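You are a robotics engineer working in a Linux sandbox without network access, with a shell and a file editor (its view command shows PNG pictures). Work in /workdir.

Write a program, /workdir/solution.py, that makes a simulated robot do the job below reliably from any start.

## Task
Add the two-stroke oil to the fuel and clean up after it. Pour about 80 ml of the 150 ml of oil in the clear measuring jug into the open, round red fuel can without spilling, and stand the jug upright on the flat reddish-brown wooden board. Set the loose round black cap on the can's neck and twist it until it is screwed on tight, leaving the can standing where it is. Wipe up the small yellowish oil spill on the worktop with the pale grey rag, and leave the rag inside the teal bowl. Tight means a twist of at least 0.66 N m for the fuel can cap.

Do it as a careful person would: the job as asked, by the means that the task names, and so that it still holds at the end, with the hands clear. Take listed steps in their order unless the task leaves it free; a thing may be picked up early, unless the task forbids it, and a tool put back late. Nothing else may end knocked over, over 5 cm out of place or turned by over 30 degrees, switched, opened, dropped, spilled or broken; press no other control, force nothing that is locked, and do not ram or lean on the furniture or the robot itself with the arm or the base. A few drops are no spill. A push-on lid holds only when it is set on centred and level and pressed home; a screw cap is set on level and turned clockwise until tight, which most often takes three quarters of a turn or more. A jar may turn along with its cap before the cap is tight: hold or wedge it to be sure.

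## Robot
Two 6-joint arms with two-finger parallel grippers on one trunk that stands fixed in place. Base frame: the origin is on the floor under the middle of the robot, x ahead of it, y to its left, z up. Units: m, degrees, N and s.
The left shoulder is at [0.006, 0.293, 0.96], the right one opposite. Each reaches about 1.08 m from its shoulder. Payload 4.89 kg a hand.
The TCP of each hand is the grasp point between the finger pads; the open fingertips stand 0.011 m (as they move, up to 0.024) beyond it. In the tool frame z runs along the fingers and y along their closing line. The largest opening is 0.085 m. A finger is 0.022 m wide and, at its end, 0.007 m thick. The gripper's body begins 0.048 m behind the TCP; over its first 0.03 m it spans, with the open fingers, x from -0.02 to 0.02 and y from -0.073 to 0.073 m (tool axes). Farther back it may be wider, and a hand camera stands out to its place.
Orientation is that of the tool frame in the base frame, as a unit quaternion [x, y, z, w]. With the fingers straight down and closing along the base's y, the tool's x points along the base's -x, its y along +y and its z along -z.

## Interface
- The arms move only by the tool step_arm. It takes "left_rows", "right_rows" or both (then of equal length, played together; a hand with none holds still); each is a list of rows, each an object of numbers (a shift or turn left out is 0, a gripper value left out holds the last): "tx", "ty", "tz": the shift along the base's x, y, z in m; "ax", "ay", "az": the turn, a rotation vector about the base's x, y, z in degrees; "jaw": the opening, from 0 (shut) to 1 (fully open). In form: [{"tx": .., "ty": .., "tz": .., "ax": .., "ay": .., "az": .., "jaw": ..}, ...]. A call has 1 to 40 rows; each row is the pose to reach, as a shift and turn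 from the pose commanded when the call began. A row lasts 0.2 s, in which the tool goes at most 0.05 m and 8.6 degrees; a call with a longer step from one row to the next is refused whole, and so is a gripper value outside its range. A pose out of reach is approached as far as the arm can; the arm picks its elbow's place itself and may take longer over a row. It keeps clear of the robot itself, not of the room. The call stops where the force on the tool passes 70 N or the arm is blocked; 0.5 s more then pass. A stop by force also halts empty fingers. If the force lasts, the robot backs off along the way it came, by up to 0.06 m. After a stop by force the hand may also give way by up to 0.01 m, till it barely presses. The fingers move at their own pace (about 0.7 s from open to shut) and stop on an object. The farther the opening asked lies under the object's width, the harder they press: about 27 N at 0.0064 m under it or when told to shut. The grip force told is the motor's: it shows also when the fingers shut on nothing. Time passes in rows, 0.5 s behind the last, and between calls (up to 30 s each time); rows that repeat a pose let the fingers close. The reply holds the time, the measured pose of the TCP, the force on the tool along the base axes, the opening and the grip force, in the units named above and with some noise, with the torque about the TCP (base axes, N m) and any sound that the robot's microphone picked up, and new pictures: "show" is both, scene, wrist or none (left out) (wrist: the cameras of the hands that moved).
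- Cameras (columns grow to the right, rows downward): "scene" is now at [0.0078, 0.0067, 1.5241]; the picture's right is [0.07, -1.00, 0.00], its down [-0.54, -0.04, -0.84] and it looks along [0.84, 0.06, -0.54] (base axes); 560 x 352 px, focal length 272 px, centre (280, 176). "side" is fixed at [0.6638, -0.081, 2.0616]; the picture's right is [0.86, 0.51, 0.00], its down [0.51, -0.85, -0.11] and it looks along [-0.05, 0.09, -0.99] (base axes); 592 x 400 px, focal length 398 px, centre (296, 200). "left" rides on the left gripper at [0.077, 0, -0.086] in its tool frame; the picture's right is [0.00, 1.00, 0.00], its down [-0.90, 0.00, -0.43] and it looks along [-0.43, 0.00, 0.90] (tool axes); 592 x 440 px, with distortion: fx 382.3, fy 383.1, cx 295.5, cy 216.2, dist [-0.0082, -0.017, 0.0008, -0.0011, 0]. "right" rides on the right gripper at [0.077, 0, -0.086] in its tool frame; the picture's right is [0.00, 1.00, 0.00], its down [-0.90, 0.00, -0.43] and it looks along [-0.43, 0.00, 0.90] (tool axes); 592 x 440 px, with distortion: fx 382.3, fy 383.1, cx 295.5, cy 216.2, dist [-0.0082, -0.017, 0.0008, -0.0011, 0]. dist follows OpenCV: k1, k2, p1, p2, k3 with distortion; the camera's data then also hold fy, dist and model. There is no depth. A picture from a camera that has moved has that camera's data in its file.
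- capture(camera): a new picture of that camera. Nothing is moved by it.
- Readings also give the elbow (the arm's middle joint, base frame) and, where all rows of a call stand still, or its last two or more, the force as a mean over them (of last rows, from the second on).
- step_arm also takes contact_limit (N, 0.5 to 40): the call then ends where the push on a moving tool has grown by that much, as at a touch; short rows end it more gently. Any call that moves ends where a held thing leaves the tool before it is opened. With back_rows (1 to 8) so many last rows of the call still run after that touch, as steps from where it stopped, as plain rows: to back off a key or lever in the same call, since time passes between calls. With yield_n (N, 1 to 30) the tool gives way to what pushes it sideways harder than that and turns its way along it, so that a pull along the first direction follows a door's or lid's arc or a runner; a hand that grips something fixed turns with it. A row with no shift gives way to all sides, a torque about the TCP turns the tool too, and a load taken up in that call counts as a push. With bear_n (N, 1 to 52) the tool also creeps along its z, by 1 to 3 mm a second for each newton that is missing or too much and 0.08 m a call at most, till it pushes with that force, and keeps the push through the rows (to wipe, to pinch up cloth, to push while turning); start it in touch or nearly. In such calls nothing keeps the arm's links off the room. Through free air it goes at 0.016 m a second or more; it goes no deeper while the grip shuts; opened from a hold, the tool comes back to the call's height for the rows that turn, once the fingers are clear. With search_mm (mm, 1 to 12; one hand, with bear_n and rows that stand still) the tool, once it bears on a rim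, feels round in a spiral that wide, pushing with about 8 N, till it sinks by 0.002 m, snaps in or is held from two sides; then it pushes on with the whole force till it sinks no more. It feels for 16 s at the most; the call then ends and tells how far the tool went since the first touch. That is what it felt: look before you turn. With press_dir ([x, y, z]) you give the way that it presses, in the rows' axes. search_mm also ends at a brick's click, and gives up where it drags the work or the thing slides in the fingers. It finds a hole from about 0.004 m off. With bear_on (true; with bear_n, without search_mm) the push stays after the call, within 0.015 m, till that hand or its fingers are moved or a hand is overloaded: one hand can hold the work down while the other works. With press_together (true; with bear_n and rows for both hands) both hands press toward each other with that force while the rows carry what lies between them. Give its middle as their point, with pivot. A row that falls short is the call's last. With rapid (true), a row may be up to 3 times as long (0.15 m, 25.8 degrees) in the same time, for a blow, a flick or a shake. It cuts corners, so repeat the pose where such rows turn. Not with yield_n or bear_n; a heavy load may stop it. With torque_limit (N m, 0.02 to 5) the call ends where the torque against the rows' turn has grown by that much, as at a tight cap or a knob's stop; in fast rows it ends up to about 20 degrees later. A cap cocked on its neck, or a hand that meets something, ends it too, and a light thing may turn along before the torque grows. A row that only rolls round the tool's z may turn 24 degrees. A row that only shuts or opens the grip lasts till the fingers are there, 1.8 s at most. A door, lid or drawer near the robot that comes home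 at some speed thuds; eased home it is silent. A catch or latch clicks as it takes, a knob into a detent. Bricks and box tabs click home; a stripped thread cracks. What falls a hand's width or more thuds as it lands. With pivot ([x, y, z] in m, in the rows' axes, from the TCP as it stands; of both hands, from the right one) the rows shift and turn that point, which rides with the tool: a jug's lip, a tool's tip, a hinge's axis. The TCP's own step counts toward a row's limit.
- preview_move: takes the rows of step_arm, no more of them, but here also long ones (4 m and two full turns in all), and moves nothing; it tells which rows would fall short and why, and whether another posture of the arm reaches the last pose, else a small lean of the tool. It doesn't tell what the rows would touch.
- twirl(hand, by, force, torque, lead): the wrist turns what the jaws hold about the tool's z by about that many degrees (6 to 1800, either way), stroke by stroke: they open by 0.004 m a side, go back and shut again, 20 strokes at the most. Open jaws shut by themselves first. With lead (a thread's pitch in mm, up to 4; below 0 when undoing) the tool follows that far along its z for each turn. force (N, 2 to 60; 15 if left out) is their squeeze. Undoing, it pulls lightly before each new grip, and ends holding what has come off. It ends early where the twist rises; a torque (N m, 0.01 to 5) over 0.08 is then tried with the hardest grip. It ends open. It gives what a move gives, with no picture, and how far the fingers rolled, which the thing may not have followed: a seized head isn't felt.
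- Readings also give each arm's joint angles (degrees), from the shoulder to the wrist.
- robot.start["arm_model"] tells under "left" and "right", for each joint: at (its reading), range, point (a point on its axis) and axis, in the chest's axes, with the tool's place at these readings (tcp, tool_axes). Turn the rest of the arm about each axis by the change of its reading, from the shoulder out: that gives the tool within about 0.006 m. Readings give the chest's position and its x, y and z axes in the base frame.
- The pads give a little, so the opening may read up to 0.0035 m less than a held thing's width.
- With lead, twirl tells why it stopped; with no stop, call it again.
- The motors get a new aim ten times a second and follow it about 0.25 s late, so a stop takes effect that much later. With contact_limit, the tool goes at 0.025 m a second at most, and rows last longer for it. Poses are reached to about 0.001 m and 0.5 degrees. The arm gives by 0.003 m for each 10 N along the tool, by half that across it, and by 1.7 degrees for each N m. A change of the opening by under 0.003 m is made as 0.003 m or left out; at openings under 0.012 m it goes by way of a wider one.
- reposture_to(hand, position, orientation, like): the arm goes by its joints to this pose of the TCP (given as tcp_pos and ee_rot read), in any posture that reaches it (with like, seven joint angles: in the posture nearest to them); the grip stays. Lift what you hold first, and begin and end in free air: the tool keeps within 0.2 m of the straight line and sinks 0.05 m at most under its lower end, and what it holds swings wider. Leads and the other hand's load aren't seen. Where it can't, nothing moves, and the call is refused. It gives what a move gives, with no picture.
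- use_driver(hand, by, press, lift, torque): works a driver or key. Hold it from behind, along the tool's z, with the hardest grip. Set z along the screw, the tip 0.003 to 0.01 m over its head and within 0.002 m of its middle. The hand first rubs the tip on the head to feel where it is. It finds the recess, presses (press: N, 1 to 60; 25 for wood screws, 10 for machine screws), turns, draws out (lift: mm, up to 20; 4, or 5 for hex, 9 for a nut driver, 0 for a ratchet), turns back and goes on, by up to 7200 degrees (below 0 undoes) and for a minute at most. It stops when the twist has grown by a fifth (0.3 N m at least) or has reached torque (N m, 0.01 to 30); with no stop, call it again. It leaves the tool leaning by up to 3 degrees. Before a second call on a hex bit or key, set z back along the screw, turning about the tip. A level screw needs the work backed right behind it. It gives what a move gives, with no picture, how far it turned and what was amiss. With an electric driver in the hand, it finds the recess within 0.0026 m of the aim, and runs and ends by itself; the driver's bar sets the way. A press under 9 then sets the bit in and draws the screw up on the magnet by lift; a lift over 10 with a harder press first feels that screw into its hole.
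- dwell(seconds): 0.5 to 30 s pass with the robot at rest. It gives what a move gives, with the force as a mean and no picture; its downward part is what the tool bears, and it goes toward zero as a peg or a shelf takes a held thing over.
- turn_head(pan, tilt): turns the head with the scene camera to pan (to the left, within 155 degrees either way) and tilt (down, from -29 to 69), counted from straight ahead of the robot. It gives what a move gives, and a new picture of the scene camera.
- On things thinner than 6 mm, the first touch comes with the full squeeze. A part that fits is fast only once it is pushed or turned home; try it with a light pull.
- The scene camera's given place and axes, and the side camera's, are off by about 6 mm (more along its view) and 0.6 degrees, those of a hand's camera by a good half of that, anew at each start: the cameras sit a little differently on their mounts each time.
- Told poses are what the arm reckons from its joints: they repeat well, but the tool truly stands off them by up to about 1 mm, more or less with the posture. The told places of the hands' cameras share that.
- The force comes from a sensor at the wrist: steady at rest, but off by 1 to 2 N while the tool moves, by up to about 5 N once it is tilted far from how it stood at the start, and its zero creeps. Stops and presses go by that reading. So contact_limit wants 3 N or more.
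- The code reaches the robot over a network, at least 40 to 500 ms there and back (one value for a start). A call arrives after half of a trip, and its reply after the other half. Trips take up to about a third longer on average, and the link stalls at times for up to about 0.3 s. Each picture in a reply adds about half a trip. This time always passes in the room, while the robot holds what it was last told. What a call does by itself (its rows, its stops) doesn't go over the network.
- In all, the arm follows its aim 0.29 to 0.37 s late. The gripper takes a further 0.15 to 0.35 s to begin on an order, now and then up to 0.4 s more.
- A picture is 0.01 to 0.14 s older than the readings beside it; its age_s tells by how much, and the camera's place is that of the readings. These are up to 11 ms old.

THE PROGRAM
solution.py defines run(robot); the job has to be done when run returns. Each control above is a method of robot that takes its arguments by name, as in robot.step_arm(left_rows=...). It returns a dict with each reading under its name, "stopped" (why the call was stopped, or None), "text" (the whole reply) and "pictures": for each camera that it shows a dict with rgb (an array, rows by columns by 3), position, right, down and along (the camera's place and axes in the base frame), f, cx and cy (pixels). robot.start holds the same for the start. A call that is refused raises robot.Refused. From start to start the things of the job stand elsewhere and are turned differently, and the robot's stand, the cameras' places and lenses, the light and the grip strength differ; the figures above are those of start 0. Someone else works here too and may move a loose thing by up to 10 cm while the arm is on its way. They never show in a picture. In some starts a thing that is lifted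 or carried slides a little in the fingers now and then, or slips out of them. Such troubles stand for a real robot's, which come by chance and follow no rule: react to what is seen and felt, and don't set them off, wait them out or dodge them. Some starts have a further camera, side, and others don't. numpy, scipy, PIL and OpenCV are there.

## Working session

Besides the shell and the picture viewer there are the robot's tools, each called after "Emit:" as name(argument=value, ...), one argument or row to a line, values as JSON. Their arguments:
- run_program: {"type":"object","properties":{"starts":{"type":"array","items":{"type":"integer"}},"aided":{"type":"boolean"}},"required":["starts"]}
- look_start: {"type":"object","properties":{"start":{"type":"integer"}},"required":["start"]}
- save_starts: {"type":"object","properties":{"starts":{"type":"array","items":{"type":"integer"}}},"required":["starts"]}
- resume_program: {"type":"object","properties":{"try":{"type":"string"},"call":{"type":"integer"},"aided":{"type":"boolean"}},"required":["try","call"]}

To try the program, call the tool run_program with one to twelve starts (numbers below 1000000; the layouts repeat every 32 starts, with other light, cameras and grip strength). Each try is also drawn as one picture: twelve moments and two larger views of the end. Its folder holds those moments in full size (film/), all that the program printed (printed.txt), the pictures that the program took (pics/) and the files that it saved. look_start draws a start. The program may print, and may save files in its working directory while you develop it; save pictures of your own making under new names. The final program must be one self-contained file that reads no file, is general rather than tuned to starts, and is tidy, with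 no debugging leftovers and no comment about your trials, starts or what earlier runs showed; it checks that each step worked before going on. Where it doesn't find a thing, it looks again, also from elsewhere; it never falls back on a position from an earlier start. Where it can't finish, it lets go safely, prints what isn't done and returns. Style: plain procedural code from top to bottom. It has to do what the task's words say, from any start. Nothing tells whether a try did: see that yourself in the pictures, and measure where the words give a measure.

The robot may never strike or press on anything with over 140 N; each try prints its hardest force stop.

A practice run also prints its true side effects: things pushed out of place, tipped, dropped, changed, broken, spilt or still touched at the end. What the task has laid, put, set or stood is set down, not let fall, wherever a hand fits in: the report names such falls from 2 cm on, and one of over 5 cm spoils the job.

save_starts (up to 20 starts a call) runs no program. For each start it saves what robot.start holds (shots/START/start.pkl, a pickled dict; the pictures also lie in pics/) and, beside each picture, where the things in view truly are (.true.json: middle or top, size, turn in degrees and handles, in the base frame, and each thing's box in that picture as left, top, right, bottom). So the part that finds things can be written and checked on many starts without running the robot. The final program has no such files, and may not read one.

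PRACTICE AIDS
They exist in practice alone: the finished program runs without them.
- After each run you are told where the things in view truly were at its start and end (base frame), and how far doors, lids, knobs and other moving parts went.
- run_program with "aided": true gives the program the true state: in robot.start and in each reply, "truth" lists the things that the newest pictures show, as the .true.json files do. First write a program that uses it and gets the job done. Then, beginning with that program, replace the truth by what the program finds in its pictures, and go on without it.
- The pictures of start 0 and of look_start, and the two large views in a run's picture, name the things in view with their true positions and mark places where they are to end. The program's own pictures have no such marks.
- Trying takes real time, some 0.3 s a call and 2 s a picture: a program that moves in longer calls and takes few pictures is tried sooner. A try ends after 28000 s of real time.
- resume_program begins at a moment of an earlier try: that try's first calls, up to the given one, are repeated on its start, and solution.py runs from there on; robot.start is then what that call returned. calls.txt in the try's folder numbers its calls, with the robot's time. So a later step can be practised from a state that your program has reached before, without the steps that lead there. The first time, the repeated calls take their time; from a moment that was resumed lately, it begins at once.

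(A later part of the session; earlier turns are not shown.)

```bash
cd /workdir/dev; cat build.sh; ./build.sh; cmp main.py ../solution.py && echo same; wc -l ../solution.py; python -c "import ast;ast.parse(open('/workdir/solution.py').read())"; cat ../solution.py | sed -n 1,330p
```

```text
#!/bin/bash
# usage: build.sh [tail files]
cd /workdir/dev; cat main.py "$@" > ../solution.py; python3 -m py_compile ../solution.py && echo built
built
same
991 ../solution.py
"""Pours the oil into the fuel can, stands the jug on the board, caps the can and wipes up the spill.

The head camera finds the things roughly. The hand cameras measure them from above, after each has
calibrated its own mount. Lengths are in metres, volumes in millilitres.
"""
from types import SimpleNamespace

import cv2
import numpy as np
from scipy.ndimage import gaussian_filter1d, map_coordinates
from scipy.optimize import brentq, least_squares
from scipy.spatial.transform import Rotation

X, Y, Z = np.eye(3)
SIDE = {'left': 1, 'right': -1}
SHOULDER_Y = 0.293
ARM_ROOT = np.array([0.06, 0.42, 0.96])     # of the left arm, on its first axis
ARM_REACH, ARM_OFFSET, WRIST_OFFSET, WRIST_TO_TCP = 0.8, 0.133, 0.1, 0.242
BENCH_HEIGHT = 0.94                         # a first guess; the hand cameras measure it
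CLEAR = 0.34                                # the hands travel this far above the worktop
TOOL_DOWN = np.diag([-1.0, 1.0, -1.0])
CAMERA_PLACE = np.array([0.077, 0.0, -0.086])
CAMERA_TILT = 25.5
ROW_KEYS, MOST_ROWS = ('tx', 'ty', 'tz', 'ax', 'ay', 'az'), 40

POUR_ML, POUR_SHORT_ML, POUR_OVER_ML = 80.0, 7.0, 15.0
CAP_TIGHT, CAP_AIM = 0.72, 0.88             # N m: the least twist accepted, and the twist aimed at
TRIES = 5

# Shapes of the things. The jug's own axes: x toward the spout, z up, origin under its floor.
JUG_RIM, JUG_HEIGHT, JUG_SPOUT = 0.06, 0.145, 0.0117
JUG_BORE, JUG_FLARE, JUG_FLOOR = 0.0471, 0.077, 0.0052
JUG_ML_PER_M, JUG_DRY_LEVEL = 7900.0, 0.0069
JUG_LIP = np.array([JUG_RIM + JUG_SPOUT, 0.0, JUG_HEIGHT])
JUG_HANDLE = np.array([-0.0962, 0.0, 0.095])
HANDLE_JAW, HANDLE_PITCH, EMPTY_GRIP = 0.27, 25.0, 0.001
CAN_BODY, CAN_SHOULDER, CAN_THROAT, CAN_NECK, CAN_HEIGHT = 0.0596, 0.13, 0.0272, 0.18, 0.2
CAP_FLAT, CAP_HEIGHT, CAP_SEAT = 0.033, 0.02, 0.203
BOARD_HEIGHT, BOWL_RIM, BOWL_HEIGHT = 0.019, 0.125, 0.045

# For each thing: the height at which it shows, its sides, by how much they may differ, the finest
# detail that counts, and a rule on its redness r, blueness b and brightness g against the worktop.
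LOOKS = {
    'jug': (0.02, (0.1, 0.1), 1.0, 0.02,
            lambda r, b, g: (g < -0.15) & (g > -1.2) & (b < -0.06) & (r > -0.08) & (r < 0.13 - 0.05 * b)),
    'can': (0.11, (0.12, 0.15), 1.0, 0.008,
            lambda r, b, g: (r > 0.35) & (np.abs(b) < np.where(r > 0.8, 0.8 * r, 0.1 + 0.3 * r))),
    'cap': (0.01, (0.066, 0.072), 0.5, 0.014,
            lambda r, b, g: (g < -0.95) & (np.abs(r) < 0.6) & (np.abs(b) < 0.65)),
    'board': (BOARD_HEIGHT, (0.15, 0.26), 0.35, 0.02, lambda r, b, g: (r > 0.2) & (r < 0.62) & (b < -0.5)),
    'bowl': (BOWL_HEIGHT, (0.25, 0.25), 0.35, 0.02, lambda r, b, g: r < -0.6),
    'rag': (0.01, (0.13, 0.15), 1.3, 0.014,
            lambda r, b, g: (r < -0.035) & (r > -0.4) & (b > 0.08) & (g > -0.9)),
    'spill': (0.0, (0.055, 0.07), 1.2, 0.006,
              lambda r, b, g: (b < -0.15) & (r < 0.06) & (r > -0.2) & (g > -0.35)),
}
CELL = 0.002
ANGLES = np.radians(np.arange(-180, 180, 3.0))


class Setback(Exception):
    """A step did not work out."""


# ---------------------------------------------------------------- geometry

def unit(vector):
    return vector / np.linalg.norm(vector, axis=-1, keepdims=True)


def turn(axis, degrees):
    return Rotation.from_rotvec(unit(axis) * degrees, degrees=True).as_matrix()


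def spin_between(first, second):
    return Rotation.from_matrix(second @ first.T).as_rotvec(degrees=True)


def axes_from(z_axis, y_hint):
    z_axis = unit(z_axis)
    x_axis = unit(np.cross(y_hint, z_axis))
    return np.column_stack([x_axis, np.cross(z_axis, x_axis), z_axis])


def ways(angles):
    return np.stack([np.cos(angles), np.sin(angles), 0 * angles], -1)


def apart(first, second):
    """Distance seen from above."""
    return np.linalg.norm(first[..., :2] - second[..., :2], axis=-1)


def at_height(place, height):
    return np.array([place[0], place[1], height])


def from_shoulder(hand, place):
    return at_height(place, 0.0) - SIDE[hand] * SHOULDER_Y * Y


def within_reach(hand, place, axes):
    """The place, drawn in toward the arm's root if the hand cannot get there with these axes."""
    for _ in range(4):
        wrist = place - WRIST_TO_TCP * axes[:, 2] - ARM_ROOT * [1, SIDE[hand], 1]
        outward = unit(at_height(wrist, 0.0))
        forward, upward = WRIST_OFFSET * unit(np.array([axes[:, 2] @ outward, axes[2, 2]]))
        radius = np.sqrt(max(0.0, (wrist @ outward) ** 2 - ARM_OFFSET ** 2))
        place = place - max(0.0, np.hypot(radius + upward, wrist[2] - forward) - ARM_REACH) * outward
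    return place


# ---------------------------------------------------------------- moving

def command(job, name, **arguments):
    reply = getattr(job.robot, name)(**arguments)
    if 'left_tcp_pos' in reply:
        job.reading = reply
    return reply


def pose(job, hand):
    return np.array(job.reading[hand + '_tcp_pos']), Rotation.from_quat(job.reading[hand + '_ee_rot']).as_matrix()


def play(job, hand, rows, **options):
    """Plays the rows; tells whether a limit that was asked for ended them."""
    stopped = command(job, 'step_arm', **{hand + '_rows': rows}, **options)['stopped']
    if stopped and 'left the tool' in stopped:
        raise Setback(f'the {job.load.get(hand, "load")} slipped out of the fingers')
    if stopped and not {'contact_limit', 'torque_limit'} & set(options):
        raise Setback(f'the {hand} hand was stopped on its way')
    return bool(stopped)


def move(job, hand, *stations, step=0.035, swing=7.0, jaw=None, rest=0, **options):
    """Goes through the poses in even steps; tells whether a limit that was asked for ended the move."""
    while stations:
        origin, origin_axes = place, axes = pose(job, hand)
        path = []
        for goal, goal_axes in stations:
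            spin = spin_between(axes, goal_axes)
            count = int(max(np.linalg.norm(goal - place) / step, np.linalg.norm(spin) / swing) * 0.999) + 1
            path += [(place + share * (goal - place), Rotation.from_rotvec(np.radians(share * spin)).as_matrix() @ axes)
                     for share in np.arange(1, count + 1) / count]
            place, axes = goal, goal_axes
        path += path[-1:] * rest
        rows = [dict(zip(ROW_KEYS, np.r_[p - origin, spin_between(origin_axes, a)].tolist()))
                for p, a in path[:MOST_ROWS]]
        if play(job, hand, rows if jaw is None else [dict(row, jaw=jaw) for row in rows], **options):
            return True
        if 'bear_n' not in options and np.linalg.norm(pose(job, hand)[0] - path[:MOST_ROWS][-1][0]) > 0.015:
            raise Setback(f'the {hand} hand cannot reach there')
        stations, rest = path[MOST_ROWS:], 0
    return False


def shift(job, hand, by, **options):
    place, axes = pose(job, hand)
    return move(job, hand, (place + by, axes), **options)


def travel(job, hand, goal, goal_axes, **options):
    """Goes to a pose. A longer way leads over the things, a wide turn by way of the hand's middle position."""
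    place, axes = pose(job, hand)
    floor = job.bench + CLEAR if apart(place, goal) > 0.1 else 0.0
    above, over = (p + max(0.0, floor - p[2]) * Z for p in (place, goal))
    halfway = [((above + over) / 2, TOOL_DOWN)] if np.linalg.norm(spin_between(axes, goal_axes)) > 120 else []
    way = [(within_reach(hand, p, a), a) for p, a in [(above, axes), *halfway, (over, goal_axes)]]
    move(job, hand, *way, (goal, goal_axes), **options)


def feel(job, hand, goal, goal_axes, force):
    """Moves slowly until the hand touches something; tells whether it did."""
    return move(job, hand, (goal, goal_axes), step=0.004, contact_limit=force)


def grip(job, hand, jaw):
    play(job, hand, [{'jaw': jaw}])
    return job.reading[hand + '_grip_width']


def park(job, hand):
    travel(job, hand, np.array([0.4, SIDE[hand] * 0.45, job.bench + 0.4]), TOOL_DOWN)


# ---------------------------------------------------------------- pictures

def remounted(view, mount):
    """The view with its camera shifted and turned a little on its mount."""
    return dict(view, eye=view['eye'] + view['axes'] @ mount[:3],
                axes=view['axes'] @ Rotation.from_rotvec(mount[3:]).as_matrix())


def capture(job, camera):
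    picture = command(job, 'capture', camera=camera)['pictures'][camera]
    view = {'camera': camera, 'rgb': picture['rgb'].astype(np.float32), 'eye': np.array(picture['position']),
            'axes': np.column_stack([picture['right'], picture['down'], picture['along']]),
            'focal': np.array([picture['f'], picture.get('fy', picture['f'])]),
            'centre': np.array([picture['cx'], picture['cy']]), 'lens': picture.get('dist', np.zeros(5))}
    return remounted(view, job.mount.get(camera, np.zeros(6)))


def aim(job, hand, eye, target, heading=0.0):
    """Brings the hand's camera to the eye point, looking at the target."""
    axes = axes_from(target - eye, turn(Z, heading) @ Y) @ turn(Y, CAMERA_TILT)
    travel(job, hand, within_reach(hand, eye - axes @ CAMERA_PLACE, axes), axes, rest=1)


def look_toward(job, hand, place):
    """A picture of the place from high up, a little on the shoulder's side of it."""
    outward = from_shoulder(hand, place)
    back = max(0.11, np.linalg.norm(outward) - 0.63)
    eye = at_height(place, job.bench + 0.41) - back * unit(outward)
    aim(job, hand, eye, place + 0.04 * X)
    return capture(job, hand)


def look_down(job, hand, kind, place, swing=0.0, aside=0.0):
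    """A picture from straight above the thing that stands at the place."""
    beyond = max(0.0, np.linalg.norm(from_shoulder(hand, place)) - 0.62)
    heading = SIDE[hand] * min(45 + 500 * beyond + swing, 135)
    eye = place + 0.33 * Z if kind == 'jug' else at_height(place, job.bench + 0.38)
    aim(job, hand, eye, place + aside * turn(Z, heading) @ Y, heading)
    return capture(job, hand)


def project(view, points):
    local = (points - view['eye']) @ view['axes']
    depth = np.maximum(local[..., 2], 1e-3)
    x, y = local[..., 0] / depth, local[..., 1] / depth
    k1, k2, p1, p2, k3 = view['lens']
    r2 = np.minimum(x * x + y * y, 2.0)
    gain = 1 + r2 * (k1 + r2 * (k2 + r2 * k3))
    u = x * gain + 2 * p1 * x * y + p2 * (r2 + 2 * x * x)
    v = y * gain + 2 * p2 * x * y + p1 * (r2 + 2 * y * y)
    return np.stack([u, v], -1) * view['focal'] + view['centre']


def sample(image, pixels, order=1):
    return map_coordinates(image, [pixels[..., 1], pixels[..., 0]], order=order, mode='nearest')


def share_covered(view, mask, foot, radius, heights):
    """How much of the level rings at these heights over the foot falls on the mask."""
    rings = np.array([foot + height * Z + radius * ways(ANGLES) for height in heights])
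    return sample(mask.astype(np.uint8), project(view, rings), 0).mean()


def channel(rgb, name):
    red, green, blue = np.moveaxis(rgb, -1, 0)
    return {'light': np.log(green + 6), 'redness': np.log((red + 6) / (green + 6)),
            'blueness': np.log((blue + 6) / (green + 6)), 'warmth': np.log(np.maximum(red - blue, 0) + 10),
            'red': red / 100, 'blue': blue / 100, 'not red': (green - red) / 100}[name]


# ---------------------------------------------------------------- finding things by their colour

def plan(view, height):
    """The picture laid on a level grid: its points, their colour against the worktop, and which are seen."""
    xs, ys = np.meshgrid(np.arange(0.3, 1.1, CELL), np.arange(-0.8, 0.8, CELL), indexing='ij')
    points = np.dstack([xs, ys, np.full(xs.shape, height)])
    u, v = np.moveaxis(project(view, points).astype(np.float32), -1, 0)
    rows, columns = view['rgb'].shape[:2]
    seen = (u > 0) & (u < columns - 1) & (v > 0) & (v < rows - 1)
    if view['camera'] != 'scene':
        seen &= (v < 255) | (np.abs(u - view['centre'][0]) < 105)
    rgb = cv2.remap(cv2.GaussianBlur(view['rgb'], (0, 0), 1.0), u, v, cv2.INTER_LINEAR)
    colour = np.dstack([channel(rgb, name) for name in ('redness', 'blueness', 'light')])
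    wood = np.median(colour[seen], 0)
    for _ in range(3):
        alike = seen & (np.abs(colour - wood) < [0.08, 0.1, 0.6]).all(-1)
        wood = np.median(colour[alike], 0) if alike.any() else wood
    return points, colour - wood, seen


def patches(job, view, kind, near):
    """The patches in the picture that have the thing's colour, the likeliest first."""
    height, usual, leeway, finest, rule = LOOKS[kind]
    points, colour, seen = plan(view, job.bench + height)
    mask = (rule(*np.moveaxis(colour, -1, 0)) & seen).astype(np.uint8)
    mask = cv2.morphologyEx(mask, cv2.MORPH_CLOSE, np.ones((3, 3)))
    brush = cv2.getStructuringElement(cv2.MORPH_ELLIPSE, (int(finest / CELL) | 1,) * 2)
    mask = cv2.morphologyEx(mask, cv2.MORPH_OPEN, brush)
    bare = (np.abs(colour) < [0.1, 0.15, 0.7]).all(-1) & seen
    found = []
    for contour in cv2.findContours(mask, cv2.RETR_EXTERNAL, cv2.CHAIN_APPROX_NONE)[0]:
        inside = cv2.drawContours(np.zeros_like(mask), [contour], -1, 1, cv2.FILLED)
        around = cv2.dilate(inside, np.ones((15, 15))) > cv2.dilate(inside, np.ones((7, 7)))
        (column, row), sides, _ = cv2.minAreaRect(contour)
        middle = points[0, 0] + np.array([row * CELL, column * CELL, -height])
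        misfit = np.abs(np.log((np.sort(sides) + 1) * CELL / usual)).sum()
        found.append({'middle': middle, 'cells': points[inside > 0], 'eye': view['eye'], 'fits': misfit < leeway,
                      'doubt': misfit + 1.5 * apart(middle, near) - bare[around].mean()})
    return sorted(found, key=lambda patch: patch['doubt'])


def survey(job, pan):
    command(job, 'turn_head', pan=pan, tilt=40)
    return capture(job, 'scene')


def guesses(job, hand, kind):
    """Places to look for the thing: where it was last seen, where the head sees its like, across the worktop."""
    ahead = np.array([0.62, 0.0, job.bench])
    if kind in job.place:
        yield job.place[kind]
    else:
        yield from (patch['middle'] for patch in patches(job, job.overview, kind, ahead)[:2])
    for pan in (0, 30, -30):
        park(job, hand)
        yield from (patch['middle'] for patch in patches(job, survey(job, pan), kind, job.place.get(kind, ahead))[:2])
    for across in (0.0, 0.3, -0.25):
        yield ahead + SIDE[hand] * across * Y


def sight(job, hand, kind, place):
    """Looks for the thing near the place with the hand's camera; gives its patch or None."""
    for _ in range(3):
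        found = patches(job, look_toward(job, hand, place), kind, place)
        if not found:
            break
        if apart(found[0]['middle'], place) < 0.05:
            return found[0] if found[0]['fits'] else None
        place = found[0]['middle']
    return None


def find(job, hand, kind):
    """The thing's patch, from the first of the guessed places where the hand's camera sees it."""
```

```bash
sed -n 330,680p /workdir/solution.py
```

```text
    """The thing's patch, from the first of the guessed places where the hand's camera sees it."""
    for place in guesses(job, hand, kind):
        patch = sight(job, hand, kind, place)
        if patch:
            job.place[kind] = patch['middle']
            return patch
    raise Setback(f'the {kind} is not to be seen')


def seems_moved(job, kind, place):
    """Breaks off for a fresh look at the thing, unless such a look has already found it at this very place."""
    if kind not in job.doubted or apart(job.doubted[kind], place) > 0.01:
        job.doubted[kind] = place
        raise Setback(f'the {kind} seems to have been moved')


def watch(job, hand, kind, patch):
    """Makes sure from the side that the thing, though partly hidden, still lies within the patch where it was found."""
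    middle, directions = patch['middle'], ways(ANGLES).T
    aim(job, hand, middle + [-0.15, SIDE[hand] * 0.3, 0.42], middle)
    bounds = (patch['cells'] @ directions).max(0)
    beyond = [(part['cells'] @ directions - bounds).max(1) for part in patches(job, capture(job, hand), kind, middle)]
    overlapping = [part.max() for part in beyond if part.min() < -0.01]
    if not overlapping or max(overlapping) > 0.028:
        seems_moved(job, kind, middle)


# ---------------------------------------------------------------- measuring things by their outlines
# A thing is an array: x, y, z of its foot, its turn; for the jug also its lean about x and y, and the oil level.

def jug_axes(jug):
    return Rotation.from_rotvec([jug[4], jug[5], 0]).as_matrix() @ turn(Z, np.degrees(jug[3]))


def jug_rim(angles):
    return JUG_RIM + JUG_SPOUT * np.exp(-(angles / 0.312) ** 2)


def outlines(kind, thing):
    """The thing's outlines as seen from above, each with the channel that rises outward across it."""
    ring = ways(ANGLES)
    if kind in ('can', 'covered can'):
        body = (thing[:3] + CAN_BODY * ring + CAN_SHOULDER * Z, 'not red')
        return [body, (thing[:3] + CAN_THROAT * ring + CAN_NECK * Z, 'redness')] if kind == 'can' else [body]
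    if kind == 'cap':
        radii = CAP_FLAT / np.cos((ANGLES + np.pi / 12) % (np.pi / 6) - np.pi / 12)
        return [(thing[:3] + radii[:, None] * ways(ANGLES + thing[3]) + CAP_HEIGHT * Z, 'red')]
    axes = jug_axes(thing)
    rise = ring @ axes[2]
    heights = ((thing[6] * axes[2, 2] - JUG_BORE * rise) / (axes[2, 2] + JUG_FLARE * rise))[:, None]
    rim = jug_rim(ANGLES)[:, None] * ring + JUG_HEIGHT * Z
    oil = (JUG_BORE + JUG_FLARE * heights) * ring + heights * Z
    return [(thing[:3] + rim @ axes.T, 'warmth'), (thing[:3] + oil @ axes.T, 'blue')]


def trace(view, points, name, reach):
    """The steepest rise within reach (pixels) of each point, and the outline's normal there (zero if none)."""
    pixels = project(view, points)
    along = unit(np.roll(pixels, -1, 0) - np.roll(pixels, 1, 0))
    normals = np.column_stack([-along[:, 1], along[:, 0]])
    offsets = np.arange(-reach - 3, reach + 3.01, 0.1)
    profiles = sample(channel(view['rgb'], name), pixels[:, None] + offsets[:, None] * normals[:, None], 3)
    profiles = gaussian_filter1d(profiles, 0.6, axis=0, mode='wrap')
    slopes = gaussian_filter1d(profiles, 6, axis=1, order=1)[:, 30:-30]
    best = slopes.argmax(1)
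    sound = (best > 0) & (best < slopes.shape[1] - 1) & (slopes.max(1) > 0.0012)
    return pixels + offsets[30 + best, None] * normals, normals * sound[:, None]


def fit(views, kind, guess, spread, reaches, mount_spread=np.full(6, 1e-7)):
    """Fits the thing and the camera's mount to the views; also gives the share of each outline that was met."""
    start, spread = np.r_[guess, np.zeros(6)], np.r_[spread, mount_spread]
    steps = np.zeros(len(start))

    def curves(steps):
        values = start + steps * spread
        shapes = outlines(kind, values[:-6])
        return [(remounted(view, values[-6:]), points, name) for view in views for points, name in shapes]

    def misses(steps):
        return np.array([((project(view, points) - found) * normals).sum(1)
                         for (view, points, _), (found, normals) in zip(curves(steps), edges)])

    def costs(steps):
        scaled = misses(steps).ravel() / (0.15 * reach + 0.15)
        return np.r_[0.3 * np.sign(scaled) * np.sqrt(np.log1p(scaled ** 2)), steps]

    for reach in reaches:
        edges = [trace(*curve, reach) for curve in curves(steps)]
        steps = least_squares(costs, steps, x_scale='jac', max_nfev=25).x
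    met = (np.abs(misses(steps)) < 1.2) & np.array([normals.any(1) for _, normals in edges])
    values = start + steps * spread
    return values[:-6], values[-6:], met.mean(1).reshape(len(views), -1)


def contrast(view, name, middles, arc):
    """How clearly the channel rises outward across the arc, laid round each of the middles."""
    image = cv2.GaussianBlur(channel(view['rgb'], name), (0, 0), 1.0)
    outside, inside = (sample(image, project(view, middles + arc + by * unit(arc))) for by in (0.0015, -0.0015))
    if name == 'warmth':                # the clear rim is a faint step, and shows only in front of the wood
        on_wood = np.minimum(outside, inside) > np.median(image) - 0.5
        return (np.clip(outside - inside, -0.05, 0.15) * on_wood).mean(-1)
    return np.clip(outside - inside, -0.5, 0.5).mean(-1)


def find_ring(view, name, middle, radius):
    """The middle of the clearest level ring of this radius near the given middle."""
    for across, step in ((18, 0.0015), (3, 0.0005)):
        shifts = np.arange(-across, across + 1) * step
        grid = middle + np.stack(np.meshgrid(shifts, shifts, np.arange(-4, 5) * 2.5 * step), -1).reshape(-1, 3)
        middle = grid[contrast(view, name, grid[:, None], radius * ways(ANGLES[::2])).argmax()]
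    return middle


def guess_jug(view, place, heading):
    """Searches near the place for the rim and the oil and, unless its heading is known, for the spout."""
    level = 0.02
    top = find_ring(view, 'warmth', place + JUG_HEIGHT * Z, JUG_RIM)
    oil = find_ring(view, 'blue', top + (level - JUG_HEIGHT) * Z, JUG_BORE + JUG_FLARE * level)
    up = unit(at_height(top - oil, JUG_HEIGHT - level))
    if heading is None:
        arc = np.linspace(-0.36, 0.36, 25)
        arcs = ways(ANGLES[:, None] + arc)
        spout, plain = (contrast(view, 'warmth', top, arcs * radii) for radii in (jug_rim(arc)[:, None], JUG_RIM))
        heading = ANGLES[(spout - plain).argmax()]
    return np.r_[top - JUG_HEIGHT * up, heading, -up[1], up[0], level]


def fit_near(view, kind, place, heading=None):
    """The thing near the place in a picture from above, or None."""
    if kind == 'jug':
        guess = guess_jug(view, place, heading)
        thing, _, met = fit([view], kind, guess, [0.01, 0.01, 0.01, 0.1, 0.1, 0.1, 0.01], (8, 4, 2, 2))
        return thing if (met > [0.55, 0.8]).all() else None
    if kind == 'can':
        place = at_height(find_ring(view, 'not red', place + CAN_SHOULDER * Z, CAN_BODY), place[2])
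        for shape, least in (('can', [0.35, 0.7]), ('covered can', 0.6)):
            thing, _, met = fit([view], shape, place, [0.02, 0.02, 0.003], (20, 8, 3, 2))
            if (met > least).all():
                return thing
        return None
    fits = [fit([view], kind, np.r_[place, phase], [0.02, 0.02, 0.003, 0.2], (25, 8, 3, 2)) for phase in (0, 0.26)]
    thing, _, met = max(fits, key=lambda result: result[2].min())
    return thing if met.min() > 0.5 else None


def calibrate(job, hand, kind, thing):
    """Finds the camera's mount and the worktop's height from views of one thing with the hand turned."""
    views = [look_down(job, hand, kind, thing[:3], swing, aside)
             for swing, aside in ((-60, 0), (0, 0.095), (0, -0.095), (60, 0), (0, 0))]
    spread = np.array([0.01, 0.01, 0.02, 0.1, 1e-7, 1e-7, 0.01])[:len(thing)]
    thing = np.where(spread > 1e-6, thing, 0.0)
    thing, mount, met = fit(views, kind, thing, spread, (20, 8, 3, 1.5, 1.5), [0.003, 0.003, 0.005] + [0.006] * 3)
    if met.min() < 0.4:
        raise Setback(f'the views of the {kind} do not agree')
    job.mount[hand], job.bench = mount, thing[2]
    return thing


def centre_on(job, hand, kind, place):
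    """Brings the camera straight above the thing near the place and measures it; None if it is not there."""
    for _ in range(3):
        thing = fit_near(look_down(job, hand, kind, place), kind, place)
        if thing is None or apart(thing, place) < 0.008:
            return thing
        place = at_height(thing, place[2])
    return None


def measure(job, hand, kind):
    """Finds the thing and measures it from above; the first time, this also calibrates the hand's camera."""
    thing = centre_on(job, hand, kind, job.place[kind]) if kind in job.place else None
    places = guesses(job, hand, kind)
    while thing is None:
        place = next(places, None)
        if place is None:
            raise Setback(f'the {kind} is not to be seen')
        patch = sight(job, hand, kind, place)
        thing = centre_on(job, hand, kind, patch['middle']) if patch else None
    job.place[kind] = thing[:3]
    if hand not in job.mount:
        thing = calibrate(job, hand, kind, thing)
        job.place[kind] = thing[:3]
    return thing


# ---------------------------------------------------------------- the jug

def oil_ml(level):
    """The oil in the upright jug when its edge shows at this level."""
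    return JUG_ML_PER_M * (level - JUG_DRY_LEVEL)


def tilt_keeping(ml):
    """The tilt at which so much oil stays behind the rim."""
    heights = np.linspace(JUG_FLOOR, JUG_HEIGHT, 300)
    radii = JUG_BORE + JUG_FLARE * heights

    def kept(degrees):
        edge = np.clip((radii[-1] - (JUG_HEIGHT - heights) / np.tan(np.radians(degrees))) / radii, -1, 1)
        return 1e6 * np.mean(radii ** 2 * (np.arccos(edge) - edge * np.sqrt(1 - edge ** 2))) * (JUG_HEIGHT - JUG_FLOOR)

    return brentq(lambda degrees: kept(degrees) - np.clip(ml, 1.0, 1000.0), 5.0, 90.0)


def note_hold(job, foot, axes):
    """Notes where the jug sits in the right hand."""
    place, tool = pose(job, 'right')
    job.hold = (tool.T @ (foot - place), tool.T @ axes)


def tool_for(job, foot, axes):
    """The right hand's pose that puts the jug it holds at this pose."""
    tool = axes @ job.hold[1].T
    return foot - tool @ job.hold[0], tool


def jug_across(job, degrees=0.0):
    """The upright jug's axes when the hand that holds it points ahead, or so far to the left of that."""
    return turn(Z, degrees + 90 * np.sign(job.hold[1][1, 0]))


def watch_jug(job, jug):
    """Makes sure with the left camera that the handle is still where it was measured."""
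    again = fit_near(capture(job, 'left'), 'jug', jug[:3], jug[3])
    if again is None or apart(*(one[:3] + jug_axes(one) @ JUG_HANDLE for one in (jug, again))) > 0.004:
        seems_moved(job, 'jug', jug)


def take_jug(job, viewer):
    """Takes the handle's bar from the side, one finger between it and the jug."""
    jug = measure(job, viewer, 'jug')
    job.jug_axes, axes = turn(Z, np.degrees(jug[3])), jug_axes(jug)
    side = np.sign(from_shoulder('right', jug) @ -axes[:, 1])
    tool = axes @ turn(-Y, 3) @ axes_from(-side * Y - np.tan(np.radians(HANDLE_PITCH)) * Z, side * X)
    handle = jug[:3] + axes @ JUG_HANDLE - 0.009 * tool[:, 2]
    travel(job, 'right', handle - 0.16 * tool[:, 2] + 0.06 * Z, tool, jaw=HANDLE_JAW)
    for gap in (0.055, 0.0):
        if viewer == 'left':
            watch_jug(job, jug)
        if move(job, 'right', (handle - gap * tool[:, 2], tool), step=0.005, contact_limit=6):
            raise Setback('the hand met something on its way to the handle')
    if viewer == 'left':
        watch_jug(job, jug)
    if not 0.006 < grip(job, 'right', 0.0) < 0.015:
        raise Setback('the fingers have not got the handle')
    note_hold(job, jug[:3], axes)
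    job.load['right'] = 'jug'
    shift(job, 'right', 0.03 * Z, step=0.008)


def gauge(job):
    """Holds the jug upright under the left camera, notes how it sits in the hand, and gives the oil in it."""
    foot = job.place['jug'] + 0.03 * Z
    for _ in range(4):
        travel(job, 'right', *tool_for(job, foot, job.jug_axes), step=0.025)
        jug = fit_near(look_down(job, 'left', 'jug', foot), 'jug', foot, np.arctan2(*job.jug_axes[1::-1, 0]))
        if jug is None:
            break
        note_hold(job, jug[:3], jug_axes(jug))
        if abs(np.degrees(np.arcsin(-job.hold[1][2, 2])) - HANDLE_PITCH) > 6:
            raise Setback('the jug has slid in the fingers')
        if np.linalg.norm(jug[:3] - foot) < 0.002 and np.degrees(np.hypot(jug[4], jug[5])) < 0.8:
            return oil_ml(jug[6])
    raise Setback('the oil in the jug cannot be gauged')


def watch_can(job):
    """Makes sure that the left camera's picture is red all along the inside of the can's expected outline."""
    view = capture(job, 'left')
    red = cv2.morphologyEx((channel(view['rgb'], 'redness') > 0.65).astype(np.uint8), cv2.MORPH_CLOSE, np.ones((9, 9)))
    if share_covered(view, red, job.place['can'], CAN_BODY - 0.007, (0.012, 0.06, CAN_SHOULDER - 0.01)) < 0.93:
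        seems_moved(job, 'can', job.place['can'])


def tip_jug(job, degrees, oil):
    """Tips the jug over the can's mouth, turning it about its lip, and rights it when the oil has run."""
    can, upright = job.place['can'], jug_across(job)

    def tipped(angle):
        axes, away = upright @ turn(Y, angle), max(0.0, 1 - angle / 54)
        lip = at_height(can, job.bench + CAN_HEIGHT + 0.02 + 0.17 * away) - (0.004 + 0.025 * away) * upright[:, 0]
        return tool_for(job, lip - axes @ JUG_LIP, axes)

    eye = np.array([can[0] - 0.1, max(can[1], job.place['jug'][1]) + 0.32, job.bench + 0.36])
    aim(job, 'left', eye, can + 0.14 * Z + 0.06 * X)
    travel(job, 'right', *tipped(0), step=0.025)
    watch_can(job)
    first_drops = min(tilt_keeping(oil) - 4, degrees - 2)
    try:
        move(job, 'right', *[tipped(angle) for angle in np.linspace(2, first_drops, 30)], rest=2)
        watch_can(job)
        move(job, 'right', *[tipped(angle) for angle in np.r_[np.arange(first_drops, degrees, 0.4), degrees]])
        command(job, 'dwell', seconds=4)
    finally:
        reached = np.degrees(np.arccos((pose(job, 'right')[1] @ job.hold[1])[2, 2]))
        move(job, 'right', *[tipped(angle) for angle in np.linspace(reached, 0, 36)[1:]])


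def set_jug_down(job, foot, axes):
    """Stands the jug down, and draws the fingers out level from under the top of its handle."""
    goal, tool = tool_for(job, foot, axes)
    travel(job, 'right', goal + 0.03 * Z, tool, step=0.025)
    move(job, 'right', (goal - 0.025 * Z, tool), step=0.002, contact_limit=7)
    job.place['jug'] = foot
    grip(job, 'right', HANDLE_JAW)
    del job.load['right']
    shift(job, 'right', -0.012 * Z, step=0.004, contact_limit=5)
    shift(job, 'right', -0.06 * unit(at_height(tool[:, 2], 0.0)), step=0.008)
    shift(job, 'right', 0.15 * Z - 0.04 * tool[:, 2])
    grip(job, 'right', 1.0)


def pour_oil(job):
    """Tips the jug as far as leaves the right amount in it, and further if the gauge shows that too little has run."""
    measure(job, 'right', 'can')
    park(job, 'right')
    take_jug(job, 'left')
    for _ in range(4):
        oil = gauge(job)
        job.full = job.full or oil
        poured = job.full - oil
        if poured > POUR_ML - POUR_SHORT_ML:
            print(f'Poured {poured:.0f} ml of {job.full:.0f} ml.')
            if poured > POUR_ML + POUR_OVER_ML:
                print('Not done as asked: that is too much oil.')
            return
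        lead = 0.0 if job.tipped is None else tilt_keeping(oil) - job.tipped
        degrees = tilt_keeping(job.full - POUR_ML) - lead
        tip_jug(job, degrees, oil)
        job.tipped = degrees
    raise Setback('too little oil has run')


def stand_jug(job):
    """Stands the jug in the middle of the board, turned so that the hand keeps clear of the can."""
    if 'right' not in job.load:
        take_jug(job, 'right')
    board = find(job, 'left', 'board')
    foot = board['middle'] + BOARD_HEIGHT * Z
    park(job, 'left')

    def room(axes):
        place, tool = tool_for(job, foot, axes)
        return min(0.18, apart(place - np.linspace(0, 0.35, 15)[:, None] * tool[:, 2], job.place['can']).min())

    upright = max((jug_across(job, degrees) for degrees in (15, 0, 30, -15, 45, -30, 60)), key=room)
    travel(job, 'right', *tool_for(job, foot + 0.03 * Z, upright), step=0.025)
    watch(job, 'left', 'board', board)
    set_jug_down(job, foot, upright)
    park(job, 'left')
```

```bash
sed -n 680,1010p /workdir/solution.py
```

```text
    park(job, 'left')
    jug = centre_on(job, 'right', 'jug', foot)
    if jug is None or apart(jug, foot) > 0.03 or abs(jug[2] - foot[2]) > 0.009 or np.hypot(*jug[4:6]) > np.radians(4):
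        raise Setback('the jug does not stand on the board')


# ---------------------------------------------------------------- the cap

def hold_can(job):
    """Takes the can just under its neck with the left hand, so that it cannot turn, while the right camera watches."""
    can = measure(job, 'right', 'can')[:3]
    forward = unit(from_shoulder('left', can))
    tool = axes_from(forward - np.tan(np.radians(5)) * Z, np.cross(Z, forward))
    neck = at_height(can, job.bench + CAN_NECK - 0.004) - 0.002 * forward
    move(job, 'left', (neck - 0.16 * forward + 0.1 * Z, tool), (neck - 0.09 * tool[:, 2], tool), jaw=1.0)
    again = fit_near(capture(job, 'right'), 'can', can)
    if again is None or apart(again, can) > 0.003:
        seems_moved(job, 'can', can)
    if feel(job, 'left', neck, tool, 6):
        raise Setback('the hand met something on its way to the neck')
    job.load['left'] = 'can'
    if not 0.062 < grip(job, 'left', 0.0) < 0.082:
        raise Setback('the fingers have not got the can')
    held = fit_near(capture(job, 'right'), 'can', can)
    job.place['can'] = can if held is None else held


def release_can(job):
    grip(job, 'left', 1.0)
    del job.load['left']
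    shift(job, 'left', -0.1 * pose(job, 'left')[1][:, 2], step=0.015)


def watch_cap(job, top):
    """Makes sure that the right camera's picture is dark all along the inside of the cap's expected outline."""
    view = capture(job, 'right')
    light = channel(view['rgb'], 'light')
    dark = light < np.percentile(light, 75) - 0.7
    if share_covered(view, dark, top, CAP_FLAT - 0.004, (0, 0.002 - CAP_HEIGHT)) < 0.85:
        seems_moved(job, 'cap', top)


def grip_cap(job, top, flats, heading):
    """Grips the cap from above by two flats, with the hand turned about as far as the heading."""
    tool = turn(Z, heading + (np.degrees(flats) - heading + 15) % 30 - 15) @ TOOL_DOWN
    move(job, 'right', (at_height(top, job.bench + 0.29), TOOL_DOWN), (at_height(top, job.bench + 0.27), tool),
         (top + 0.025 * Z, tool), jaw=1.0)
    if feel(job, 'right', top, tool, 6) or not 0.06 < grip(job, 'right', 0.0) < 0.072:
        raise Setback('the fingers have not got the cap')
    watch_cap(job, top)
    return tool


def seat_cap(job, cap, seat):
    """Carries the cap to the neck and lets it settle level there."""
    top = at_height(cap, (seat[2] if apart(cap, seat) < 0.03 else job.bench) + CAP_HEIGHT)
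    toward = seat - top
    tool = grip_cap(job, top, cap[3], np.clip(np.degrees(np.arctan2(toward[1], toward[0])), -110, 110))
    job.load['right'] = 'cap'
    over = seat + (CAP_HEIGHT + 0.03) * Z
    move(job, 'right', (at_height(top, over[2]), tool), (over, tool), step=0.03, rest=1)
    if not move(job, 'right', (seat + (CAP_HEIGHT - 0.01) * Z, tool), step=0.002, contact_limit=5):
        raise Setback('the cap has not met the neck')
    grip(job, 'right', 1.0)
    del job.load['right']
    job.place['cap'] = seat
    shift(job, 'right', 0.05 * Z, step=0.015)


def put_cap_on(job):
    """Holds the can and sets the cap on its neck, until the cap is seen to sit in the middle."""
    hold_can(job)
    seat = at_height(job.place['can'], job.bench + CAP_SEAT)
    for _ in range(4):
        cap = measure(job, 'right', 'cap')
        if apart(cap, seat) < 0.003:
            return
        seat_cap(job, cap, seat)
    raise Setback('the cap does not sit in the middle of the neck')


def twist(job, degrees, rate, **options):
    """Turns the cap clockwise under a light push, by so many degrees a row; tells whether a limit ended it."""
    return play(job, 'right', [{'az': -rate * (row + 1)} for row in range(round(degrees / rate))], bear_n=8, **options)


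def screw_stroke(job):
    """Runs the gripped cap down until it resists, then tightens it by small steps; gives the highest twist."""
    idle = job.reading['right_ft_torque'][2]
    for _ in range(5):
        if not twist(job, 40, 2.0, torque_limit=0.25):
            continue
        most = 0.0
        for nudge in range(14):
            twist(job, 1.5, 0.5)
            most = max(most, job.reading['right_ft_torque'][2] - idle)
            if most > CAP_AIM or (nudge > 5 and most < 0.2):
                break
        if most > 0.2:
            return most
    return 0.0


def tighten_cap(job):
    """Screws the cap down stroke by stroke until the wrist feels enough twist, and sees that it still sits right."""
    if 'left' not in job.load:
        hold_can(job)
    seat = at_height(job.place['can'], job.bench + CAP_SEAT)
    torque = 0.0
    for _ in range(5):
        cap = centre_on(job, 'right', 'cap', seat)
        if cap is None or apart(cap, seat) > 0.006:
            raise Setback('the cap does not sit right on the can')
        if torque > CAP_TIGHT:
            print(f'Tightened the cap to {torque:.2f} N m.')
            park(job, 'right')
            release_can(job)
            return
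        grip_cap(job, at_height(cap, seat[2] + CAP_HEIGHT), cap[3], 110)
        torque = screw_stroke(job)
        grip(job, 'right', 1.0)
        shift(job, 'right', 0.05 * Z, step=0.015)
    raise Setback('the cap does not get tight')


# ---------------------------------------------------------------- the rag

def check_rag(job):
    if job.reading['left_grip_width'] < EMPTY_GRIP:
        raise Setback('the fingers have not got the rag')


def lift_rag(job, place):
    high = within_reach('left', place + 0.22 * Z, TOOL_DOWN)
    move(job, 'left', (place + 0.1 * Z, TOOL_DOWN), (high, TOOL_DOWN), step=0.02)
    check_rag(job)


def take_rag(job):
    """Presses the open fingers on the rag, well away from the bowl's rim, and pinches up a fold of it."""
    cells = find(job, 'left', 'rag')['cells']
    if 'bowl' in job.place:
        cells = cells[np.abs(apart(cells, job.place['bowl']) - BOWL_RIM) > 0.055]
    if not len(cells):
        raise Setback('the rag cannot be taken without the bowl')
    middle = at_height(cells[apart(cells, cells.mean(0)).argmin()], job.bench)
    travel(job, 'left', middle + 0.07 * Z, TOOL_DOWN, jaw=0.8)
    feel(job, 'left', middle, TOOL_DOWN, 4)
    play(job, 'left', [{'jaw': 0.8}] * 4, bear_n=12)
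    play(job, 'left', [{'jaw': 0.0}] * 8, bear_n=12)
    job.load['left'] = 'rag'
    lift_rag(job, middle)


def scrub(job, cells):
    """Presses the rag on the worktop and works it to and fro over the cells."""
    low, high = cells.min(0) - 0.008, cells.max(0) + 0.008
    lanes = np.linspace(low[1], high[1], int((high[1] - low[1]) / 0.02) + 2)
    corners = [(x, y) for index, y in enumerate(lanes) for x in (low[0], high[0])[::(-1) ** index]]
    middle = at_height((low + high) / 2, job.bench)
    travel(job, 'left', middle + 0.055 * Z, TOOL_DOWN, step=0.025)
    check_rag(job)
    if not feel(job, 'left', middle - 0.005 * Z, TOOL_DOWN, 4):
        raise Setback('the rag has not met the worktop')
    height = pose(job, 'left')[0][2]
    move(job, 'left', *[(at_height(corner, height), TOOL_DOWN) for corner in corners + [middle]], step=0.015, bear_n=8)
    lift_rag(job, middle)


def oil_left(job, cells):
    """The cells of oil that remain there, seen past the rag that hangs from the hand."""
    middle = at_height(cells.mean(0), job.bench)
    for side in (1, -1):
        view = look_toward(job, 'left', middle + side * 0.19 * Y)
        points, colour, seen = plan(view, job.bench)
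        site = apart(points, middle) < apart(cells, middle).max() + 0.01
        hidden = ~seen | LOOKS['rag'][-1](*np.moveaxis(colour, -1, 0))
        if hidden[site].mean() < 0.05:
            stains = patches(job, view, 'spill', middle)
            near = [stain['cells'] for stain in stains if apart(stain['middle'], middle) < 0.09]
            return np.concatenate(near) if near else None
    return cells


def wipe_spill(job):
    """Scrubs the spill with the rag until no oil shows."""
    if job.spill is None:
        job.spill = find(job, 'left', 'spill')['cells']
    take_rag(job)
    for _ in range(3):
        scrub(job, job.spill)
        remains = oil_left(job, job.spill)
        if remains is None:
            return
        job.spill = remains
    raise Setback('some oil remains on the worktop')


def hover(job, hand, place):
    """Brings the rag or the cap over the place. The hand leans out to reach far with the rag."""
    tool = turn(-Y, 15 if job.load[hand] == 'rag' else 0) @ TOOL_DOWN
    travel(job, hand, within_reach(hand, place + 0.22 * Z, tool), tool, step=0.025)
    return tool


def lay_down(job, hand, place):
    """Lowers the rag or the cap until it lies at the place, and lets go."""
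    tool = hover(job, hand, place)
    move(job, hand, (place + 0.075 * Z, tool), step=0.015)
    feel(job, hand, place + 0.015 * Z, tool, 3)
    grip(job, hand, 0.7 if job.load.pop(hand) == 'rag' else 1.0)
    move(job, hand, (within_reach(hand, place + 0.2 * Z, tool), tool), step=0.02)


def stow_rag(job):
    """Lays the rag in the bowl, and sees that none of it lies over the rim."""
    bowl = find(job, 'right', 'bowl')
    place = bowl['middle'] - 0.015 * X
    park(job, 'right')
    if 'left' not in job.load:
        take_rag(job)
    hover(job, 'left', place)
    watch(job, 'right', 'bowl', bowl)
    lay_down(job, 'left', place)
    job.place['rag'] = place
    grip(job, 'left', 1.0)
    park(job, 'right')
    bowl, rag = find(job, 'left', 'bowl'), find(job, 'left', 'rag')
    rays = rag['cells'] - rag['eye']
    at_rim = rag['eye'] + rays * (job.bench + BOWL_HEIGHT - rag['eye'][2]) / rays[:, 2:]
    if apart(at_rim, bowl['middle']).max() > BOWL_RIM - 0.003:
        raise Setback('the rag does not lie inside the bowl')


# ---------------------------------------------------------------- the job

def let_go(job):
    """Opens the hands that carry nothing, puts loads down where they came from, and takes the hands clear."""
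    for hand in SIDE:
        if hand in job.load and grip(job, hand, 0.0) < EMPTY_GRIP:
            del job.load[hand]
        if hand not in job.load:
            grip(job, hand, HANDLE_JAW if job.reading[hand + '_grip_width'] < 0.03 else 1.0)
    for hand in SIDE:
        load = job.load.get(hand)
        if load == 'can':
            release_can(job)
        elif load == 'jug':
            set_jug_down(job, job.place['jug'], job.jug_axes)
        elif load:
            lay_down(job, hand, job.place[load])
        else:
            place, tool = pose(job, hand)
            move(job, hand, (within_reach(hand, place - 0.07 * tool[:, 2], tool), tool), step=0.015)
        park(job, hand)
        grip(job, hand, 1.0)


def works(job, step):
    try:
        step(job)
    except (Setback, job.robot.Refused) as trouble:
        print(f'Setback: {trouble}.')
        return False
    return True


def attempt(job, step):
    """Runs a step, anew with free hands after each setback; tells whether it got done."""
    for _ in range(TRIES):
        if works(job, step):
            return True
        if not any(works(job, let_go) for _ in range(3)):
            break
    return False


def withdraw(job):
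    park(job, 'left')
    park(job, 'right')


def look_round(job):
    withdraw(job)
    job.overview = survey(job, 0)


def run(robot):
    job = SimpleNamespace(
        robot=robot, reading=robot.start, bench=BENCH_HEIGHT, overview=None,
        mount={},       # camera: its measured offset on the hand
        place={},       # thing: where it was last seen or put
        doubted={},     # thing: the place from which it seemed to have been moved
        load={},        # hand: the thing it holds
        hold=None,      # the jug's place and axes in the right hand
        jug_axes=None,  # the jug's axes as it stood when it was taken
        full=None,      # the oil in the jug at first
        tipped=None,    # the tilt of the last pour
        spill=None)     # the cells of oil on the worktop
    steps = [(look_round, 'looking round'),
             (pour_oil, 'pouring the oil into the can'),
             (stand_jug, 'standing the jug on the board'),
             (put_cap_on, 'setting the cap on the neck'),
             (tighten_cap, 'screwing the cap tight'),
             (wipe_spill, 'wiping up the spill'),
             (stow_rag, 'leaving the rag in the bowl'),
             (withdraw, 'taking the hands clear')]
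    for index, (step, _) in enumerate(steps):
        if not attempt(job, step):
            print('Not done: ' + '; '.join(name for _, name in steps[index:]) + '.')
            return
    print('Finished.')
```

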